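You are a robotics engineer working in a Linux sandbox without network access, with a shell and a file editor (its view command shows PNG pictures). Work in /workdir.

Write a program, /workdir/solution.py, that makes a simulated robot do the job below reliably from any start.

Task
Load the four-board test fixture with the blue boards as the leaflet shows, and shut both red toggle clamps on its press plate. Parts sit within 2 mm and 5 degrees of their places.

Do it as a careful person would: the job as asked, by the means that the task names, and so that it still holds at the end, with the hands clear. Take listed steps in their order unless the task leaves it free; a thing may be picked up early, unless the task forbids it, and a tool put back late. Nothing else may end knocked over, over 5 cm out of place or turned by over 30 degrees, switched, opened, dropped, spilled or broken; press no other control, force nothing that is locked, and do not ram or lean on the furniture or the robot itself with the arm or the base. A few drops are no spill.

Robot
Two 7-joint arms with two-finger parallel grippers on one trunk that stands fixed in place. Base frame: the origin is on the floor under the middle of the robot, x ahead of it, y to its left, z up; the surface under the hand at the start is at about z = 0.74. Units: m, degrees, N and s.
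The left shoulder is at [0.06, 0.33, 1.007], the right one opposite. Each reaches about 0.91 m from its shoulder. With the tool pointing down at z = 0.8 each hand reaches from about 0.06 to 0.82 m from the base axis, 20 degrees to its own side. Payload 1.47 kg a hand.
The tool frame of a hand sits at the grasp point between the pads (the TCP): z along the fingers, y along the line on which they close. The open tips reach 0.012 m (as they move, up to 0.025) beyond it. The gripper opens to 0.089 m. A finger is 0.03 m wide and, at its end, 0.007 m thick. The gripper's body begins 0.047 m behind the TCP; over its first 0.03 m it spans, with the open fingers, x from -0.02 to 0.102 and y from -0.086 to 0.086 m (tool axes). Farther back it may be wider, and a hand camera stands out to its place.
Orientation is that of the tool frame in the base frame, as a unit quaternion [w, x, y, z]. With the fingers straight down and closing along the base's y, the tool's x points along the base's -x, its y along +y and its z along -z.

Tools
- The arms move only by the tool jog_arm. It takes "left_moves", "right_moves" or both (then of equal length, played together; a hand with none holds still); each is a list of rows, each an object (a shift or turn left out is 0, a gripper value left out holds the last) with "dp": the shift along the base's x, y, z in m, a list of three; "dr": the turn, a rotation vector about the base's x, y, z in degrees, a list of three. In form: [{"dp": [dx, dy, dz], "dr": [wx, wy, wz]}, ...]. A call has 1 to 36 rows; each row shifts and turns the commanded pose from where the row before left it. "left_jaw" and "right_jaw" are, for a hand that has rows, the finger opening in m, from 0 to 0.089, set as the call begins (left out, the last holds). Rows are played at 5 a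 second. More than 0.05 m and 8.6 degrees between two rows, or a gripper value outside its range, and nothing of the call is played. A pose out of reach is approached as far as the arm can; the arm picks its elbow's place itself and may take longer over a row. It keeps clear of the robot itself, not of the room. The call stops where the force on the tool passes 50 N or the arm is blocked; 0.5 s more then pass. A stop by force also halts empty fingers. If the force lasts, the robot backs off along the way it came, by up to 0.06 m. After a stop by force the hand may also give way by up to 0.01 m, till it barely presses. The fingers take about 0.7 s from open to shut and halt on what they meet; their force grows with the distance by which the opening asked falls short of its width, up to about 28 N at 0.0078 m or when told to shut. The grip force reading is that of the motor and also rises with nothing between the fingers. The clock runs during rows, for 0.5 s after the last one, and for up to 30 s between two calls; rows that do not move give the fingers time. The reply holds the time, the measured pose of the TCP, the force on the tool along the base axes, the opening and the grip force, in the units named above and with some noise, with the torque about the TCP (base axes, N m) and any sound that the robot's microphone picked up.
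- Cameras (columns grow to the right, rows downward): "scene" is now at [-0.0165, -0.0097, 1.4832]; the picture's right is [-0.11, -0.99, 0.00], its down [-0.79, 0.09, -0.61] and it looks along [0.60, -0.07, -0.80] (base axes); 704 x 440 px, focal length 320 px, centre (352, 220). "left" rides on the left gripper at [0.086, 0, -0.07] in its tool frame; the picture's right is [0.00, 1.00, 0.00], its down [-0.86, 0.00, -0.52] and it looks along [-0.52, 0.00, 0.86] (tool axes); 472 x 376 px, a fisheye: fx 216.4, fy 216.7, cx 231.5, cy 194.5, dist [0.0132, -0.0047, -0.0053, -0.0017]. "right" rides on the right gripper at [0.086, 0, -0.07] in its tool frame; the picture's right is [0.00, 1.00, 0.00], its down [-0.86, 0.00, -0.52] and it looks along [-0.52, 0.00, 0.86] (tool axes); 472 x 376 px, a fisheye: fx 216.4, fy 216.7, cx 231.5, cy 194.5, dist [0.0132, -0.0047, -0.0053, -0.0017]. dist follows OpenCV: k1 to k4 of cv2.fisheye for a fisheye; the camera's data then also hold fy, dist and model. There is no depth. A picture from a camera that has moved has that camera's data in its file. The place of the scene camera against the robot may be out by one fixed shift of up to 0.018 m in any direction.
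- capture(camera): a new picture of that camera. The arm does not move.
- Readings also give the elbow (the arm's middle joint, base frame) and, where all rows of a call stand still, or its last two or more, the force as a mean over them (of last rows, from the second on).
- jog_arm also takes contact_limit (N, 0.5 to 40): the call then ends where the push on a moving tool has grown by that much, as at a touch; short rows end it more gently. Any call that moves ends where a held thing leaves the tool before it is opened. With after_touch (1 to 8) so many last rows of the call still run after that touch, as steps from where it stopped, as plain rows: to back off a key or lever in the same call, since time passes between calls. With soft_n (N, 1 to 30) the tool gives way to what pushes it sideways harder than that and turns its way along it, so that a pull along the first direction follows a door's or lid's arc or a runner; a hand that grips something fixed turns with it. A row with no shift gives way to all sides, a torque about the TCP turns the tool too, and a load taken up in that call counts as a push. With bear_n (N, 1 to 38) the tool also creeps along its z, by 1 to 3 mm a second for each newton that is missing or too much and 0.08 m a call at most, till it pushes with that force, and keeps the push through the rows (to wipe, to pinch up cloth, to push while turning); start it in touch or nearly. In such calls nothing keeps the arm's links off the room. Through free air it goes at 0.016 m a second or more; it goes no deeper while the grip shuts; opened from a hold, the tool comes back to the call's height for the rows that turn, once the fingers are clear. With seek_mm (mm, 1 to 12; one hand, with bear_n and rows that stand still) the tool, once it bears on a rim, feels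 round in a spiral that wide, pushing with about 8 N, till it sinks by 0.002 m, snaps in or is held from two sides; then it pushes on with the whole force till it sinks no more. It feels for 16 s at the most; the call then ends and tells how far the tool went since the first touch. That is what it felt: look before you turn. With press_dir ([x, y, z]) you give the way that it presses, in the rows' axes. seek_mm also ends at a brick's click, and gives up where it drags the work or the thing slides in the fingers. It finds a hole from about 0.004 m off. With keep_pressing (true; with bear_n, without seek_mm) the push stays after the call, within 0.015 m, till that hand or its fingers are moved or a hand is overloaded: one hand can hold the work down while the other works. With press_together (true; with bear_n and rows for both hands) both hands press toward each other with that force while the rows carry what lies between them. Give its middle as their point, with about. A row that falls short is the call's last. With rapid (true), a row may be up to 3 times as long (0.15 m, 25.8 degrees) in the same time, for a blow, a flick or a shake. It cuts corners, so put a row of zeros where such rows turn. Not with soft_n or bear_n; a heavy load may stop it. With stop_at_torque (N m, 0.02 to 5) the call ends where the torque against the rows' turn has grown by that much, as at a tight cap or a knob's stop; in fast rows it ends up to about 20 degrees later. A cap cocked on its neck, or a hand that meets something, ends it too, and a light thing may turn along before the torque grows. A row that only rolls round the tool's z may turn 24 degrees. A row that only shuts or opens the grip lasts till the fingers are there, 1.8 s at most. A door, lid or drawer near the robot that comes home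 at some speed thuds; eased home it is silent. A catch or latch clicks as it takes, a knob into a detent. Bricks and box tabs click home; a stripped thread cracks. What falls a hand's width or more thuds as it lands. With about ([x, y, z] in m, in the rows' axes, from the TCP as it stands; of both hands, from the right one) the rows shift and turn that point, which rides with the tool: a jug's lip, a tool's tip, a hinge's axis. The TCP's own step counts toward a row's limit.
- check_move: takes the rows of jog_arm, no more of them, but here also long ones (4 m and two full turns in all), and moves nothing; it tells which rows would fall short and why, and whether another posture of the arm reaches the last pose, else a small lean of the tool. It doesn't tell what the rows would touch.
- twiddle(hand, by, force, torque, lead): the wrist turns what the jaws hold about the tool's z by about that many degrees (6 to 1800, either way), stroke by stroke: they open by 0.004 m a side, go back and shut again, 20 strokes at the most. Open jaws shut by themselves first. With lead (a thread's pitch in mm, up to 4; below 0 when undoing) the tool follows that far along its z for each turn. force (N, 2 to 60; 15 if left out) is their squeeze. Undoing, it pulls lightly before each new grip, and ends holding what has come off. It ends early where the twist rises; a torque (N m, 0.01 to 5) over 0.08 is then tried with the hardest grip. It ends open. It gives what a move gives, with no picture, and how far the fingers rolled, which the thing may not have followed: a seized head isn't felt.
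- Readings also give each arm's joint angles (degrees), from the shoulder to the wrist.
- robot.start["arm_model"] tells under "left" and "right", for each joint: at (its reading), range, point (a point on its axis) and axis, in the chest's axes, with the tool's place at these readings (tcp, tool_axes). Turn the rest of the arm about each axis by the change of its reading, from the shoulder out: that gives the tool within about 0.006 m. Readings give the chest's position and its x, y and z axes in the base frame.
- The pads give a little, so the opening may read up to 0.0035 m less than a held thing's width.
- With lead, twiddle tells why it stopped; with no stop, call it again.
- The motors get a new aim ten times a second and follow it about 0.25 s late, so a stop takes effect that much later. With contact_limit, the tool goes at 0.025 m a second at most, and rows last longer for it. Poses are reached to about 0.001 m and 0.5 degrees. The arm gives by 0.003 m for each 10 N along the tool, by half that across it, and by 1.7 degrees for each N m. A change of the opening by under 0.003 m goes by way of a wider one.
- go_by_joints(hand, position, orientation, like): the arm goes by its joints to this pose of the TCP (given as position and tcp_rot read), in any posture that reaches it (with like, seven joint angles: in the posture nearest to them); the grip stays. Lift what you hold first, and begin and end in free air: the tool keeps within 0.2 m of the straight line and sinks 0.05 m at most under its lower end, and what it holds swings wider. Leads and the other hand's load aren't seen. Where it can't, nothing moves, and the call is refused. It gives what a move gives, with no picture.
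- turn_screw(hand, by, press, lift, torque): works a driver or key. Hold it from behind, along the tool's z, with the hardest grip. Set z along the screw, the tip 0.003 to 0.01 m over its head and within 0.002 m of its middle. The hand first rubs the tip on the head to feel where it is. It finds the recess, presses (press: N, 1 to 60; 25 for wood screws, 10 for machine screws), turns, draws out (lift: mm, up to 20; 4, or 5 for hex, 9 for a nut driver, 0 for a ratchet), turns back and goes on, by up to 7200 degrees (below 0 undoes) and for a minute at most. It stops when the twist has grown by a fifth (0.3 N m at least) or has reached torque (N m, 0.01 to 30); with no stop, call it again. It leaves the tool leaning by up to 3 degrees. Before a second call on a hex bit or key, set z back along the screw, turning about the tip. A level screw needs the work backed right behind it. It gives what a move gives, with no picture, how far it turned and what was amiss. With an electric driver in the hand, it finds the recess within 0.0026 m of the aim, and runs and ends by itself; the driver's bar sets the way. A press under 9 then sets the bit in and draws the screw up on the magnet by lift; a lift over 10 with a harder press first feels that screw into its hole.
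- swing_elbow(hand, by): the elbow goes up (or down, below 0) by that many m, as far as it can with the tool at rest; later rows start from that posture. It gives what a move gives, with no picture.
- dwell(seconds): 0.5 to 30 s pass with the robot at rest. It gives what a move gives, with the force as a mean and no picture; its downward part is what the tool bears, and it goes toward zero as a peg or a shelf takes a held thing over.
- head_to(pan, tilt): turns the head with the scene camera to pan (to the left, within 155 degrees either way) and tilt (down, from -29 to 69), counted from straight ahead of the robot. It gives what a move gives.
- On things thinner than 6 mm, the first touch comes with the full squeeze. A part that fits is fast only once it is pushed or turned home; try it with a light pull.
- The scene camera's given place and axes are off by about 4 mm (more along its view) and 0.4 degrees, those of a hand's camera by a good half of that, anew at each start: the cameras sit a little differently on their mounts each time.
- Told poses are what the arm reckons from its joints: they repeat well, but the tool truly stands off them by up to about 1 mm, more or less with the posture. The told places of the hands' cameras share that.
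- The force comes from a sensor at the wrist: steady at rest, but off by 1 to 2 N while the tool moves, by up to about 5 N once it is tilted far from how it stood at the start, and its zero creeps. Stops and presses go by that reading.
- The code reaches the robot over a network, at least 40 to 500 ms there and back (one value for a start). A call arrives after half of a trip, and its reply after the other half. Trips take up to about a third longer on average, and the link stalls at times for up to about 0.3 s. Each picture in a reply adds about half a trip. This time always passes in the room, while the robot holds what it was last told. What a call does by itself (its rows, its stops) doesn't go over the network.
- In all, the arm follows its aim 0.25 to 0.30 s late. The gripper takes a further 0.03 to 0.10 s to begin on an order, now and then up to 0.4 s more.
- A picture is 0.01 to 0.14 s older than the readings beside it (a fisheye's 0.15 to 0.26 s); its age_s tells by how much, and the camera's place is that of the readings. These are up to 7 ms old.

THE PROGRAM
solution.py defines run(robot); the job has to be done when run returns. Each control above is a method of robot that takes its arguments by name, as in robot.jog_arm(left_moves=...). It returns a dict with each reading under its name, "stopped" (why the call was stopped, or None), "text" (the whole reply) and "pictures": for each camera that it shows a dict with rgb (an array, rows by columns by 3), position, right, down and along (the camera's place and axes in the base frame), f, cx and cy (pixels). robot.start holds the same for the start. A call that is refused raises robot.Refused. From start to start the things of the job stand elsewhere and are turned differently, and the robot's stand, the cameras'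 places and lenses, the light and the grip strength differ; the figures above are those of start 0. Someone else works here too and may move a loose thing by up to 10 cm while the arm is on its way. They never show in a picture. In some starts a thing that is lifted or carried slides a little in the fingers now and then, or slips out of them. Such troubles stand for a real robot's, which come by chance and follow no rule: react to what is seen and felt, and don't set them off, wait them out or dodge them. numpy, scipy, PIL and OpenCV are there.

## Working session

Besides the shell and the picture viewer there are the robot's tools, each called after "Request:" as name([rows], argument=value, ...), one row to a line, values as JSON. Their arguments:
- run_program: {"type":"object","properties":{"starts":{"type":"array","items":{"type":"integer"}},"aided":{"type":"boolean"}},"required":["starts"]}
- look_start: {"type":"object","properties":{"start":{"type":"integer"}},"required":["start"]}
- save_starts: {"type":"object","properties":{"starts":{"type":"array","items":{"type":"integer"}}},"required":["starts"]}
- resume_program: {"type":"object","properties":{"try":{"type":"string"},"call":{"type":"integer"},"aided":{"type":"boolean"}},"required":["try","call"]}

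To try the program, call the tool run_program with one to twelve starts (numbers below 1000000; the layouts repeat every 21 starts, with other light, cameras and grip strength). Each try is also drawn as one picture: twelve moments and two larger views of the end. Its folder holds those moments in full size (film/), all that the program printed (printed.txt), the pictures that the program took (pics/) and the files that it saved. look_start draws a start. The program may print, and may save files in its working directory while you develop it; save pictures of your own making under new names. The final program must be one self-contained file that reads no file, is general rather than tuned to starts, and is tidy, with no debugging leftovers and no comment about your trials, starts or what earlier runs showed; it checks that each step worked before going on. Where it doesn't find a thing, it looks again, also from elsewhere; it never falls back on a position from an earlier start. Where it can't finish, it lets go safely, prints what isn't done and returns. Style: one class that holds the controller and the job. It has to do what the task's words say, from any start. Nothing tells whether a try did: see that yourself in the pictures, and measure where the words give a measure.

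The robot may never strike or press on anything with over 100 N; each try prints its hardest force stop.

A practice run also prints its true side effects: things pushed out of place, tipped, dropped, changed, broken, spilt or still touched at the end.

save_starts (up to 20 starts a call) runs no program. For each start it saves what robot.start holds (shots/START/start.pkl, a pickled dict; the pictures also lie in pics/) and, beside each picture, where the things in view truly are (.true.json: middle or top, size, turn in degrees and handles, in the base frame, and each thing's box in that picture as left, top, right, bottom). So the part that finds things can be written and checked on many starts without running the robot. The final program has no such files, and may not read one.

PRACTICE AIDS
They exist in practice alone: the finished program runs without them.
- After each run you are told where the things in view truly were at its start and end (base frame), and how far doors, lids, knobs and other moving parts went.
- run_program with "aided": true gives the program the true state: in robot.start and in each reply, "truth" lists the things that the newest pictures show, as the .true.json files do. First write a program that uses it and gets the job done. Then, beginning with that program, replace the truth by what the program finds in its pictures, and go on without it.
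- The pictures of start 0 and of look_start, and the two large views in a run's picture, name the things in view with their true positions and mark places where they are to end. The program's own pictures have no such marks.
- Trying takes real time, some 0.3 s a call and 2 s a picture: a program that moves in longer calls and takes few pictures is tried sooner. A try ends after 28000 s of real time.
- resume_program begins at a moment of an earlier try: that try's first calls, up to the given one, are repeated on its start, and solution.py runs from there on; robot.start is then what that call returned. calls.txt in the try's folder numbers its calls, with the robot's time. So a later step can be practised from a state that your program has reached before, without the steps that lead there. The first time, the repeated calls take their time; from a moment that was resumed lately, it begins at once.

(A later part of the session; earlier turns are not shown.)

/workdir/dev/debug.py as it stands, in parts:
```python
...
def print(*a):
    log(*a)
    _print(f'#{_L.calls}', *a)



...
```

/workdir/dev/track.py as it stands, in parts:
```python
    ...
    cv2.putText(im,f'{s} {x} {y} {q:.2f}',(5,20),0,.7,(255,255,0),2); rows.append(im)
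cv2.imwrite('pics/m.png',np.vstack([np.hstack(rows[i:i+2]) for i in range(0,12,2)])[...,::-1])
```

Request:
run_program(starts=[143,144,145,146,147,148,149,150,151,152,153,154])

```text
start 143: the program ran to its end; ended at 492 s after 204 calls; force stops 0; side effects: none; picture: runs/030_start143/film.png
truly, at the start (base frame, m): guide post middle [0.808, -0.375, 0.78], turned 90.0 degrees; guide post middle [0.808, -0.425, 0.78], turned 90.0 degrees; probe nest middle [0.687, 0.184, 0.752], turned 4.0 degrees; timer board middle [0.458, 0.05, 0.749], turned 164.0 degrees; timer board middle [0.547, -0.038, 0.758], turned 52.0 degrees; timer board middle [0.554, -0.183, 0.758], turned -122.0 degrees; timer board middle [0.418, -0.139, 0.749], turned -66.0 degrees; press plate middle [0.596, -0.363, 0.772], turned 162.0 degrees; second clamp bar middle [0.688, -0.238, 0.871], turned to 88.0 degrees (shut 0.0, open 88.0); second toggle clamp middle [0.688, -0.277, 0.854], turned to 58.0 degrees (shut 0.0, open 58.0); first clamp bar middle [0.688, 0.038, 0.871], turned to 88.0 degrees (shut 0.0, open 88.0); first toggle clamp middle [0.688, 0.078, 0.854], turned to 58.0 degrees (shut 0.0, open 58.0)
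truly, at the end (base frame, m): guide post middle [0.74, -0.206, 0.8], turned 90.0 degrees; guide post middle [0.74, 0.006, 0.8], turned 135.0 degrees; probe nest middle [0.688, -0.1, 0.794], turned -90.0 degrees; timer board middle [0.719, -0.152, 0.802], turned -90.0 degrees; timer board middle [0.719, -0.048, 0.802], turned -90.0 degrees; timer board middle [0.657, -0.048, 0.802], turned -90.0 degrees; timer board middle [0.657, -0.152, 0.802], turned -90.0 degrees; press plate middle [0.688, -0.1, 0.819], turned -90.0 degrees; second toggle clamp middle [0.688, -0.235, 0.877], turned to -0.0 degrees (shut 0.0, open 58.0); second clamp bar middle [0.688, -0.213, 0.835], turned to 0.0 degrees (shut 0.0, open 88.0)
truly, parts that move: second clamp bar turns from 0 (shut) to 88 (open) degrees: 88 at the start, 0 to 88 on the way, 0 at the end; second toggle clamp turns from 0 (shut) to 58 (open) degrees: 58 at the start, -0 to 58 on the way, -0 at the end; first clamp bar turns from 0 (shut) to 88 (open) degrees: 88 at the start, 0 to 88 on the way, 0 at the end; first toggle clamp turns from 0 (shut) to 58 (open) degrees: 58 at the start, -0 to 58 on the way, -0 at the end
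Trouble: the board slipped out of the fingers.
The fixture is loaded and both clamps are shut.

start 144: the program ran to its end; ended at 400 s after 185 calls; force stops 0; side effects: none; picture: runs/030_start144/film.png
truly, at the start (base frame, m): guide post middle [0.758, -0.275, 0.78], turned 90.0 degrees; guide post middle [0.758, -0.325, 0.78], turned 90.0 degrees; probe nest middle [0.532, 0.337, 0.752], turned -32.0 degrees; timer board middle [0.526, 0.091, 0.754], turned -94.0 degrees; timer board middle [0.38, -0.123, 0.749], turned 60.0 degrees; timer board middle [0.394, 0.104, 0.749], turned -53.0 degrees; timer board middle [0.494, -0.124, 0.758], turned -125.0 degrees; press plate middle [0.433, -0.321, 0.772], turned 13.0 degrees; second toggle clamp middle [0.638, -0.177, 0.854], turned to 58.0 degrees (shut 0.0, open 58.0); first clamp bar middle [0.638, 0.138, 0.871], turned to 88.0 degrees (shut 0.0, open 88.0); second clamp bar middle [0.638, -0.138, 0.871], turned to 88.0 degrees (shut 0.0, open 88.0); first toggle clamp middle [0.638, 0.178, 0.854], turned to 58.0 degrees (shut 0.0, open 58.0)
truly, at the end (base frame, m): guide post middle [0.69, 0.106, 0.801], turned 105.0 degrees; probe nest middle [0.639, 0.0, 0.794], turned -90.0 degrees; timer board middle [0.67, -0.052, 0.802], turned -90.0 degrees; timer board middle [0.607, -0.052, 0.802], turned -90.0 degrees; timer board middle [0.669, 0.051, 0.802], turned -90.0 degrees; timer board middle [0.607, 0.051, 0.802], turned -90.0 degrees; press plate middle [0.638, 0.0, 0.819], turned -90.0 degrees; first toggle clamp middle [0.638, 0.135, 0.877], turned to -0.0 degrees (shut 0.0, open 58.0); second toggle clamp middle [0.638, -0.135, 0.877], turned to -0.0 degrees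 (shut 0.0, open 58.0); first clamp bar middle [0.638, 0.113, 0.835], turned to 0.0 degrees (shut 0.0, open 88.0); second clamp bar middle [0.638, -0.113, 0.835], turned to 0.0 degrees (shut 0.0, open 88.0)
truly, parts that move: second toggle clamp turns from 0 (shut) to 58 (open) degrees: 58 at the start, -0 to 58 on the way, -0 at the end; first clamp bar turns from 0 (shut) to 88 (open) degrees: 88 at the start, 0 to 88 on the way, 0 at the end; second clamp bar turns from 0 (shut) to 88 (open) degrees: 88 at the start, 0 to 88 on the way, 0 at the end; first toggle clamp turns from 0 (shut) to 58 (open) degrees: 58 at the start, -0 to 58 on the way, -0 at the end
The fixture is loaded and both clamps are shut.

start 145: the program ran to its end; ended at 413 s after 188 calls; force stops 0; side effects: none; picture: runs/030_start145/film.png
truly, at the start (base frame, m): guide post middle [0.758, -0.175, 0.78], turned 90.0 degrees; guide post middle [0.758, -0.225, 0.78], turned 90.0 degrees; probe nest middle [0.608, 0.447, 0.752], turned 92.0 degrees; timer board middle [0.356, 0.166, 0.749], turned 63.0 degrees; timer board middle [0.476, 0.192, 0.757], turned 84.0 degrees; timer board middle [0.511, 0.013, 0.757], turned -80.0 degrees; timer board middle [0.401, -0.066, 0.749], turned -107.0 degrees; press plate middle [0.546, -0.282, 0.772], turned 140.0 degrees; first clamp bar middle [0.638, 0.238, 0.871], turned to 88.0 degrees (shut 0.0, open 88.0); first toggle clamp middle [0.638, 0.278, 0.854], turned to 58.0 degrees (shut 0.0, open 58.0); second clamp bar middle [0.638, -0.038, 0.871], turned to 88.0 degrees (shut 0.0, open 88.0); second toggle clamp middle [0.638, -0.077, 0.854], turned to 58.0 degrees (shut 0.0, open 58.0); leaflet middle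 [0.86, 0.146, 0.873], turned -88.0 degrees
truly, at the end (base frame, m): guide post middle [0.69, 0.206, 0.8], turned 89.0 degrees; probe nest middle [0.638, 0.1, 0.794], turned -90.0 degrees; timer board middle [0.668, 0.049, 0.802], turned -90.0 degrees; timer board middle [0.606, 0.152, 0.802], turned -90.0 degrees; timer board middle [0.606, 0.048, 0.802], turned -90.0 degrees; timer board middle [0.668, 0.152, 0.802], turned -90.0 degrees; press plate middle [0.637, 0.1, 0.819], turned -90.0 degrees; first toggle clamp middle [0.638, 0.235, 0.877], turned to -0.0 degrees (shut 0.0, open 58.0); first clamp bar middle [0.638, 0.213, 0.835], turned to 0.0 degrees (shut 0.0, open 88.0)
truly, parts that move: first clamp bar turns from 0 (shut) to 88 (open) degrees: 88 at the start, 0 to 88 on the way, 0 at the end; first toggle clamp turns from 0 (shut) to 58 (open) degrees: 58 at the start, -0 to 58 on the way, -0 at the end; second clamp bar turns from 0 (shut) to 88 (open) degrees: 88 at the start, 0 to 88 on the way, 0 at the end; second toggle clamp turns from 0 (shut) to 58 (open) degrees: 58 at the start, -0 to 58 on the way, -0 at the end
The fixture is loaded and both clamps are shut.

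start 146: the program ran to its end; ended at 617 s after 266 calls; force stops 0; side effects: none; picture: runs/030_start146/film.png
truly, at the start (base frame, m): guide post middle [0.808, -0.225, 0.78], turned 90.0 degrees; guide post middle [0.808, -0.275, 0.78], turned 90.0 degrees; probe nest middle [0.58, 0.448, 0.752], turned -76.0 degrees; timer board middle [0.474, 0.23, 0.749], turned 121.0 degrees; timer board middle [0.571, 0.169, 0.755], turned 75.0 degrees; timer board middle [0.446, 0.117, 0.749], turned 31.0 degrees; timer board middle [0.512, -0.05, 0.755], turned 56.0 degrees; press plate middle [0.588, -0.31, 0.772], turned 73.0 degrees; first clamp bar middle [0.688, 0.188, 0.871], turned to 88.0 degrees (shut 0.0, open 88.0); second clamp bar middle [0.688, -0.088, 0.871], turned to 88.0 degrees (shut 0.0, open 88.0); first toggle clamp middle [0.688, 0.227, 0.854], turned to 58.0 degrees (shut 0.0, open 58.0); second toggle clamp middle [0.688, -0.127, 0.854], turned to 58.0 degrees (shut 0.0, open 58.0)
truly, at the end (base frame, m): guide post middle [0.74, -0.056, 0.8], turned 78.0 degrees; guide post middle [0.74, 0.156, 0.8], turned 91.0 degrees; probe nest middle [0.688, 0.05, 0.794], turned -90.0 degrees; timer board middle [0.657, -0.002, 0.802], turned -90.0 degrees; timer board middle [0.719, -0.001, 0.802], turned -89.0 degrees; timer board middle [0.72, 0.102, 0.802], turned -90.0 degrees; timer board middle [0.657, 0.102, 0.802], turned -90.0 degrees; press plate middle [0.688, 0.049, 0.819], turned -90.0 degrees; first toggle clamp middle [0.688, 0.185, 0.877], turned to -0.0 degrees (shut 0.0, open 58.0)
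truly, parts that move: first clamp bar turns from 0 (shut) to 88 (open) degrees: 88 at the start, 0 to 88 on the way, 0 at the end; second clamp bar turns from 0 (shut) to 88 (open) degrees: 88 at the start, 0 to 88 on the way, 0 at the end; first toggle clamp turns from 0 (shut) to 58 (open) degrees: 58 at the start, -0 to 58 on the way, -0 at the end; second toggle clamp turns from 0 (shut) to 58 (open) degrees: 58 at the start, -0 to 58 on the way, -0 at the end
Trouble: the board is no longer where it was.
The fixture is loaded and both clamps are shut.

start 147: the program ran to its end; ended at 613 s after 250 calls; force stops 0; side effects: none; picture: runs/030_start147/film.png
truly, at the start (base frame, m): guide post middle [0.758, -0.325, 0.78], turned 90.0 degrees; guide post middle [0.758, -0.375, 0.78], turned 90.0 degrees; probe nest middle [0.572, 0.298, 0.752], turned 142.0 degrees; timer board middle [0.369, -0.109, 0.749], turned -90.0 degrees; timer board middle [0.356, -0.209, 0.749], turned -170.0 degrees; timer board middle [0.349, -0.004, 0.749], turned 110.0 degrees; timer board middle [0.474, -0.047, 0.757], turned -132.0 degrees; press plate middle [0.579, -0.439, 0.772], turned -96.0 degrees; first clamp bar middle [0.638, 0.088, 0.871], turned to 88.0 degrees (shut 0.0, open 88.0); first toggle clamp middle [0.638, 0.128, 0.854], turned to 58.0 degrees (shut 0.0, open 58.0); second clamp bar middle [0.638, -0.188, 0.871], turned to 88.0 degrees (shut 0.0, open 88.0); second toggle clamp middle [0.638, -0.227, 0.854], turned to 58.0 degrees (shut 0.0, open 58.0)
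truly, at the end (base frame, m): guide post middle [0.69, 0.056, 0.8], turned 141.0 degrees; probe nest middle [0.638, -0.05, 0.794], turned -90.0 degrees; timer board middle [0.607, -0.102, 0.802], turned -90.0 degrees; timer board middle [0.668, -0.102, 0.802], turned -90.0 degrees; timer board middle [0.606, 0.002, 0.802], turned -90.0 degrees; timer board middle [0.668, 0.002, 0.802], turned -90.0 degrees; press plate middle [0.637, -0.05, 0.819], turned -90.0 degrees; second toggle clamp middle [0.638, -0.185, 0.877], turned to -0.0 degrees (shut 0.0, open 58.0); second clamp bar middle [0.638, -0.163, 0.835], turned to 0.0 degrees (shut 0.0, open 88.0); first toggle clamp middle [0.638, 0.085, 0.877], turned to -0.0 degrees (shut 0.0, open 58.0)
truly, parts that move: first clamp bar turns from 0 (shut) to 88 (open) degrees: 88 at the start, 0 to 88 on the way, 0 at the end; first toggle clamp turns from 0 (shut) to 58 (open) degrees: 58 at the start, -0 to 58 on the way, -0 at the end; second clamp bar turns from 0 (shut) to 88 (open) degrees: 88 at the start, 0 to 88 on the way, 0 at the end; second toggle clamp turns from 0 (shut) to 58 (open) degrees: 58 at the start, -0 to 58 on the way, -0 at the end
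Trouble: the guide post slipped out of the fingers.
Trouble: the guide post slipped out of the fingers.
Trouble: the board slipped out of the fingers.
The fixture is loaded and both clamps are shut.

start 148: the program ran to its end; ended at 484 s after 208 calls; force stops 0; side effects: none; picture: runs/030_start148/film.png
truly, at the start (base frame, m): guide post middle [0.758, -0.275, 0.78], turned 90.0 degrees; guide post middle [0.758, -0.325, 0.78], turned 90.0 degrees; probe nest middle [0.526, 0.39, 0.752], turned 157.0 degrees; timer board middle [0.564, 0.22, 0.749], turned -91.0 degrees; timer board middle [0.358, -0.006, 0.749], turned 7.0 degrees; timer board middle [0.649, 0.233, 0.749], turned -18.0 degrees; timer board middle [0.496, -0.04, 0.758], turned -130.0 degrees; press plate middle [0.502, -0.337, 0.772], turned -152.0 degrees; first clamp bar middle [0.638, 0.138, 0.871], turned to 88.0 degrees (shut 0.0, open 88.0); first toggle clamp middle [0.638, 0.177, 0.854], turned to 58.0 degrees (shut 0.0, open 58.0); second clamp bar middle [0.638, -0.138, 0.871], turned to 88.0 degrees (shut 0.0, open 88.0); second toggle clamp middle [0.638, -0.177, 0.854], turned to 58.0 degrees (shut 0.0, open 58.0)
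truly, at the end (base frame, m): guide post middle [0.69, 0.106, 0.8], turned 90.0 degrees; guide post middle [0.69, -0.106, 0.8], turned 16.0 degrees; probe nest middle [0.638, 0.0, 0.794], turned -90.0 degrees; timer board middle [0.668, -0.052, 0.802], turned -90.0 degrees; timer board middle [0.668, 0.052, 0.802], turned -90.0 degrees; timer board middle [0.607, -0.052, 0.802], turned -90.0 degrees; timer board middle [0.606, 0.052, 0.802], turned -90.0 degrees; press plate middle [0.638, 0.0, 0.819], turned -90.0 degrees; first toggle clamp middle [0.638, 0.135, 0.877], turned to -0.0 degrees (shut 0.0, open 58.0); second toggle clamp middle [0.638, -0.135, 0.877], turned to -0.0 degrees (shut 0.0, open 58.0); first clamp bar middle [0.638, 0.113, 0.835], turned to 0.0 degrees (shut 0.0, open 88.0); second clamp bar middle [0.638, -0.113, 0.835], turned to 0.0 degrees (shut 0.0, open 88.0)
truly, parts that move: first clamp bar turns from 0 (shut) to 88 (open) degrees: 88 at the start, 0 to 88 on the way, 0 at the end; first toggle clamp turns from 0 (shut) to 58 (open) degrees: 58 at the start, -0 to 58 on the way, -0 at the end; second clamp bar turns from 0 (shut) to 88 (open) degrees: 88 at the start, 0 to 88 on the way, 0 at the end; second toggle clamp turns from 0 (shut) to 58 (open) degrees: 58 at the start, -0 to 58 on the way, -0 at the end
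Trouble: the probe nest slipped out of the fingers.
Trouble: the board slipped out of the fingers.
The fixture is loaded and both clamps are shut.

start 149: the program ran to its end; ended at 537 s after 222 calls; force stops 0; side effects: none; picture: runs/030_start149/film.png
truly, at the start (base frame, m): guide post middle [0.808, -0.325, 0.78], turned 90.0 degrees; guide post middle [0.808, -0.375, 0.78], turned 90.0 degrees; probe nest middle [0.59, 0.299, 0.752], turned -6.0 degrees; timer board middle [0.432, 0.156, 0.749], turned 12.0 degrees; timer board middle [0.496, 0.055, 0.754], turned 59.0 degrees; timer board middle [0.734, -0.294, 0.749], turned 21.0 degrees; timer board middle [0.428, -0.067, 0.749], turned -7.0 degrees; press plate middle [0.537, -0.403, 0.772], turned 58.0 degrees; second clamp bar middle [0.688, -0.188, 0.871], turned to 88.0 degrees (shut 0.0, open 88.0); second toggle clamp middle [0.688, -0.227, 0.854], turned to 58.0 degrees (shut 0.0, open 58.0); first clamp bar middle [0.688, 0.088, 0.871], turned to 88.0 degrees (shut 0.0, open 88.0); first toggle clamp middle [0.688, 0.128, 0.854], turned to 58.0 degrees (shut 0.0, open 58.0)
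truly, at the end (base frame, m): guide post middle [0.74, 0.056, 0.801], turned 135.0 degrees; probe nest middle [0.688, -0.049, 0.794], turned -90.0 degrees; timer board middle [0.657, -0.102, 0.802], turned -91.0 degrees; timer board middle [0.719, -0.101, 0.802], turned -90.0 degrees; timer board middle [0.719, 0.003, 0.802], turned -90.0 degrees; timer board middle [0.657, 0.002, 0.802], turned -90.0 degrees; press plate middle [0.689, -0.05, 0.819], turned -90.0 degrees; second toggle clamp middle [0.688, -0.185, 0.877], turned to -0.0 degrees (shut 0.0, open 58.0)
truly, parts that move: second clamp bar turns from 0 (shut) to 88 (open) degrees: 88 at the start, 0 to 88 on the way, 0 at the end; second toggle clamp turns from 0 (shut) to 58 (open) degrees: 58 at the start, -0 to 58 on the way, -0 at the end; first clamp bar turns from 0 (shut) to 88 (open) degrees: 88 at the start, 0 to 88 on the way, 0 at the end; first toggle clamp turns from 0 (shut) to 58 (open) degrees: 58 at the start, -0 to 58 on the way, -0 at the end
The fixture is loaded and both clamps are shut.

start 150: the program ran to its end; ended at 424 s after 176 calls; force stops 0; side effects: none; picture: runs/030_start150/film.png
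truly, at the start (base frame, m): guide post middle [0.758, -0.325, 0.78], turned 90.0 degrees; guide post middle [0.758, -0.375, 0.78], turned 90.0 degrees; probe nest middle [0.558, 0.302, 0.752], turned 18.0 degrees; timer board middle [0.493, 0.047, 0.758], turned -89.0 degrees; timer board middle [0.4, -0.263, 0.749], turned -28.0 degrees; timer board middle [0.404, -0.103, 0.749], turned -155.0 degrees; timer board middle [0.381, 0.043, 0.749], turned 40.0 degrees; press plate middle [0.58, -0.431, 0.772], turned -75.0 degrees; second clamp bar middle [0.638, -0.188, 0.871], turned to 88.0 degrees (shut 0.0, open 88.0); second toggle clamp middle [0.638, -0.227, 0.854], turned to 58.0 degrees (shut 0.0, open 58.0); first clamp bar middle [0.638, 0.088, 0.871], turned to 88.0 degrees (shut 0.0, open 88.0); first toggle clamp middle [0.638, 0.128, 0.854], turned to 58.0 degrees (shut 0.0, open 58.0)
truly, at the end (base frame, m): guide post middle [0.69, 0.056, 0.8], turned 148.0 degrees; guide post middle [0.69, -0.156, 0.801], turned 14.0 degrees; probe nest middle [0.639, -0.05, 0.794], turned -90.0 degrees; timer board middle [0.607, -0.102, 0.802], turned -90.0 degrees; timer board middle [0.669, -0.102, 0.802], turned -90.0 degrees; timer board middle [0.608, 0.002, 0.802], turned -90.0 degrees; timer board middle [0.669, 0.002, 0.802], turned -90.0 degrees; press plate middle [0.639, -0.051, 0.819], turned -90.0 degrees; second toggle clamp middle [0.638, -0.185, 0.877], turned to -0.0 degrees (shut 0.0, open 58.0); second clamp bar middle [0.638, -0.163, 0.835], turned to 0.0 degrees (shut 0.0, open 88.0); first toggle clamp middle [0.638, 0.085, 0.877], turned to -0.0 degrees (shut 0.0, open 58.0)
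truly, parts that move: second clamp bar turns from 0 (shut) to 88 (open) degrees: 88 at the start, 0 to 88 on the way, 0 at the end; second toggle clamp turns from 0 (shut) to 58 (open) degrees: 58 at the start, -0 to 58 on the way, -0 at the end; first clamp bar turns from 0 (shut) to 88 (open) degrees: 88 at the start, 0 to 88 on the way, 0 at the end; first toggle clamp turns from 0 (shut) to 58 (open) degrees: 58 at the start, -0 to 58 on the way, -0 at the end
The fixture is loaded and both clamps are shut.

start 151: the program ran to its end; ended at 454 s after 193 calls; force stops 0; side effects: none; picture: runs/030_start151/film.png
truly, at the start (base frame, m): guide post middle [0.758, -0.325, 0.78], turned 90.0 degrees; guide post middle [0.758, -0.375, 0.78], turned 90.0 degrees; probe nest middle [0.588, 0.299, 0.752], turned 147.0 degrees; timer board middle [0.489, 0.007, 0.758], turned -92.0 degrees; timer board middle [0.318, -0.091, 0.749], turned -91.0 degrees; timer board middle [0.482, -0.079, 0.758], turned -15.0 degrees; timer board middle [0.668, -0.293, 0.749], turned 10.0 degrees; press plate middle [0.597, -0.453, 0.772], turned 170.0 degrees; first clamp bar middle [0.638, 0.088, 0.871], turned to 88.0 degrees (shut 0.0, open 88.0); first toggle clamp middle [0.638, 0.128, 0.854], turned to 58.0 degrees (shut 0.0, open 58.0); second clamp bar middle [0.638, -0.188, 0.871], turned to 88.0 degrees (shut 0.0, open 88.0); second toggle clamp middle [0.638, -0.227, 0.854], turned to 58.0 degrees (shut 0.0, open 58.0)
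truly, at the end (base frame, m): guide post middle [0.69, 0.056, 0.8], turned 147.0 degrees; probe nest middle [0.639, -0.05, 0.794], turned -90.0 degrees; timer board middle [0.608, 0.002, 0.802], turned -90.0 degrees; timer board middle [0.608, -0.102, 0.802], turned -90.0 degrees; timer board middle [0.67, 0.002, 0.802], turned -90.0 degrees; timer board middle [0.67, -0.103, 0.802], turned -90.0 degrees; press plate middle [0.639, -0.049, 0.819], turned -90.0 degrees; second toggle clamp middle [0.638, -0.185, 0.877], turned to -0.0 degrees (shut 0.0, open 58.0); second clamp bar middle [0.638, -0.163, 0.835], turned to 0.0 degrees (shut 0.0, open 88.0); first toggle clamp middle [0.638, 0.085, 0.877], turned to -0.0 degrees (shut 0.0, open 58.0)
truly, parts that move: first clamp bar turns from 0 (shut) to 88 (open) degrees: 88 at the start, 0 to 88 on the way, 0 at the end; first toggle clamp turns from 0 (shut) to 58 (open) degrees: 58 at the start, -0 to 58 on the way, -0 at the end; second clamp bar turns from 0 (shut) to 88 (open) degrees: 88 at the start, 0 to 88 on the way, 0 at the end; second toggle clamp turns from 0 (shut) to 58 (open) degrees: 58 at the start, -0 to 58 on the way, -0 at the end
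The fixture is loaded and both clamps are shut.

start 152: the program ran to its end; ended at 599 s after 219 calls; force stops 0; side effects: none; picture: runs/030_start152/film.png
truly, at the start (base frame, m): guide post middle [0.808, -0.325, 0.78], turned 90.0 degrees; guide post middle [0.808, -0.375, 0.78], turned 90.0 degrees; probe nest middle [0.639, 0.334, 0.752], turned 131.0 degrees; timer board middle [0.458, -0.075, 0.749], turned 83.0 degrees; timer board middle [0.428, 0.061, 0.749], turned -18.0 degrees; timer board middle [0.55, -0.09, 0.758], turned -179.0 degrees; timer board middle [0.454, -0.224, 0.749], turned 144.0 degrees; press plate middle [0.607, -0.401, 0.772], turned 159.0 degrees; first toggle clamp middle [0.688, 0.127, 0.854], turned to 58.0 degrees (shut 0.0, open 58.0); first clamp bar middle [0.688, 0.088, 0.871], turned to 88.0 degrees (shut 0.0, open 88.0)
truly, at the end (base frame, m): guide post middle [0.74, 0.056, 0.801], turned 105.0 degrees; guide post middle [0.74, -0.156, 0.801], turned 103.0 degrees; probe nest middle [0.687, -0.051, 0.794], turned -90.0 degrees; timer board middle [0.718, 0.001, 0.802], turned -90.0 degrees; timer board middle [0.656, -0.103, 0.802], turned -90.0 degrees; timer board middle [0.656, 0.001, 0.802], turned -90.0 degrees; timer board middle [0.718, -0.103, 0.802], turned -90.0 degrees; press plate middle [0.687, -0.051, 0.819], turned -90.0 degrees; second toggle clamp middle [0.688, -0.185, 0.877], turned to -0.0 degrees (shut 0.0, open 58.0)
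truly, parts that move: first toggle clamp turns from 0 (shut) to 58 (open) degrees: 58 at the start, -0 to 58 on the way, -0 at the end; first clamp bar turns from 0 (shut) to 88 (open) degrees: 88 at the start, 0 to 88 on the way, 0 at the end; second toggle clamp turns from 0 (shut) to 58 (open) degrees: 58 at the start, -0 to 58 on the way, -0 at the end; second clamp bar turns from 0 (shut) to 88 (open) degrees: 88 at the start, 0 to 88 on the way, 0 at the end
Trouble: the press plate slipped out of the fingers.
Trouble: the press plate slipped out of the fingers.
The fixture is loaded and both clamps are shut.

start 153: the program ran to its end; ended at 404 s after 184 calls; force stops 0; side effects: none; picture: runs/030_start153/film.png
truly, at the start (base frame, m): guide post middle [0.808, -0.325, 0.78], turned 90.0 degrees; guide post middle [0.808, -0.375, 0.78], turned 90.0 degrees; probe nest middle [0.661, 0.3, 0.752], turned -42.0 degrees; timer board middle [0.456, 0.066, 0.749], turned -20.0 degrees; timer board middle [0.561, -0.108, 0.757], turned -111.0 degrees; timer board middle [0.44, -0.066, 0.749], turned -161.0 degrees; timer board middle [0.506, -0.236, 0.754], turned -173.0 degrees; press plate middle [0.535, -0.384, 0.772], turned 7.0 degrees; first clamp bar middle [0.688, 0.088, 0.871], turned to 88.0 degrees (shut 0.0, open 88.0); second clamp bar middle [0.688, -0.188, 0.871], turned to 88.0 degrees (shut 0.0, open 88.0); first toggle clamp middle [0.688, 0.128, 0.854], turned to 58.0 degrees (shut 0.0, open 58.0); second toggle clamp middle [0.688, -0.227, 0.854], turned to 58.0 degrees (shut 0.0, open 58.0)
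truly, at the end (base frame, m): guide post middle [0.74, 0.056, 0.801], turned 104.0 degrees; guide post middle [0.74, -0.156, 0.801], turned 94.0 degrees; probe nest middle [0.689, -0.05, 0.794], turned -90.0 degrees; timer board middle [0.658, -0.101, 0.802], turned -90.0 degrees; timer board middle [0.658, 0.002, 0.802], turned -90.0 degrees; timer board middle [0.719, -0.102, 0.802], turned -90.0 degrees; timer board middle [0.719, 0.003, 0.802], turned -90.0 degrees; press plate middle [0.688, -0.05, 0.819], turned -90.0 degrees; second toggle clamp middle [0.688, -0.185, 0.877], turned to -0.0 degrees (shut 0.0, open 58.0)
truly, parts that move: first clamp bar turns from 0 (shut) to 88 (open) degrees: 88 at the start, 0 to 88 on the way, 0 at the end; second clamp bar turns from 0 (shut) to 88 (open) degrees: 88 at the start, 0 to 88 on the way, 0 at the end; first toggle clamp turns from 0 (shut) to 58 (open) degrees: 58 at the start, -0 to 58 on the way, -0 at the end; second toggle clamp turns from 0 (shut) to 58 (open) degrees: 58 at the start, -0 to 58 on the way, -0 at the end
Trouble: the fingers missed the board.
The fixture is loaded and both clamps are shut.

start 154: the program ran to its end; ended at 439 s after 187 calls; force stops 0; side effects: none; picture: runs/030_start154/film.png
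truly, at the start (base frame, m): guide post middle [0.758, -0.325, 0.78], turned 90.0 degrees; guide post middle [0.758, -0.375, 0.78], turned 90.0 degrees; probe nest middle [0.669, 0.321, 0.752], turned -173.0 degrees; timer board middle [0.346, -0.063, 0.749], turned -176.0 degrees; timer board middle [0.382, 0.027, 0.749], turned 108.0 degrees; timer board middle [0.491, -0.078, 0.758], turned 32.0 degrees; timer board middle [0.404, -0.16, 0.749], turned -86.0 degrees; press plate middle [0.548, -0.435, 0.772], turned -157.0 degrees; second clamp bar middle [0.638, -0.188, 0.871], turned to 88.0 degrees (shut 0.0, open 88.0); second toggle clamp middle [0.638, -0.227, 0.854], turned to 58.0 degrees (shut 0.0, open 58.0); first clamp bar middle [0.638, 0.088, 0.871], turned to 88.0 degrees (shut 0.0, open 88.0); first toggle clamp middle [0.638, 0.128, 0.854], turned to 58.0 degrees (shut 0.0, open 58.0)
truly, at the end (base frame, m): guide post middle [0.69, 0.056, 0.8], turned 90.0 degrees; probe nest middle [0.638, -0.05, 0.794], turned -90.0 degrees; timer board middle [0.607, 0.002, 0.802], turned -90.0 degrees; timer board middle [0.669, -0.102, 0.802], turned -90.0 degrees; timer board middle [0.607, -0.102, 0.802], turned -90.0 degrees; timer board middle [0.669, 0.002, 0.802], turned -90.0 degrees; press plate middle [0.638, -0.049, 0.819], turned -90.0 degrees; second toggle clamp middle [0.638, -0.185, 0.877], turned to -0.0 degrees (shut 0.0, open 58.0); second clamp bar middle [0.638, -0.163, 0.835], turned to 0.0 degrees (shut 0.0, open 88.0); first toggle clamp middle [0.638, 0.085, 0.877], turned to -0.0 degrees (shut 0.0, open 58.0)
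truly, parts that move: second clamp bar turns from 0 (shut) to 88 (open) degrees: 88 at the start, 0 to 88 on the way, 0 at the end; second toggle clamp turns from 0 (shut) to 58 (open) degrees: 58 at the start, -0 to 58 on the way, -0 at the end; first clamp bar turns from 0 (shut) to 88 (open) degrees: 88 at the start, 0 to 88 on the way, 0 at the end; first toggle clamp turns from 0 (shut) to 58 (open) degrees: 58 at the start, -0 to 58 on the way, -0 at the end
Trouble: the board slipped out of the fingers.
The fixture is loaded and both clamps are shut.
```

```bash
cd /workdir && cp solution.py sol_030.py && python - <<'EOF'
import cv2,numpy as np,glob
ims=[]
for s in range(143,155):
    f=sorted(glob.glob(f'runs/030_start{s}/film/*.png'))[-1]; im=cv2.imread(f)
    b,g,r=[im[...,k].astype(int) for k in range(3)]
    m=(r>g+45)&(r>b+45)&(abs(g-b)<25); m[:, :im.shape[1]//4]=0; m[im.shape[0]*2//3:]=0
    ys,xs=np.nonzero(m); cx=int((xs.min()+xs.max())/2) if len(xs) else im.shape[1]//2; cy=int(np.median(ys))+25 if len(xs) else 170
    c=im[max(cy-55,0):cy+55,cx-75:cx+75]; c=cv2.resize(c,(600,440),interpolation=cv2.INTER_CUBIC); cv2.putText(c,str(s),(5,25),0,.9,(0,255,255),2); ims.append(c)
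print(im.shape)
cv2.imwrite('pics/m.png',np.vstack([np.hstack(ims[i:i+3]) for i in range(0,12,3)]))
EOF
for s in 144 145 147 149 151 154; do ls runs/030_start$s/pics | grep png | tail -6 | tr '\n' ' '; echo; done; cat runs/030_start147/printed.txt
```

```text
(400, 640, 3)
177_right.png 181_right.png 187_right.png 194_right.png 204_right.png 216_left.png 
183_right.png 186_right.png 189_right.png 197_right.png 207_right.png 220_left.png 
248_right.png 251_right.png 259_right.png 266_right.png 275_right.png 287_left.png 
224_right.png 226_right.png 230_right.png 238_right.png 248_right.png 259_left.png 
195_right.png 198_right.png 201_right.png 206_right.png 216_right.png 229_left.png 
185_right.png 188_right.png 191_right.png 198_right.png 208_right.png 220_left.png 
Trouble: the guide post slipped out of the fingers.
Trouble: the guide post slipped out of the fingers.
Trouble: the board slipped out of the fingers.
The fixture is loaded and both clamps are shut.
```

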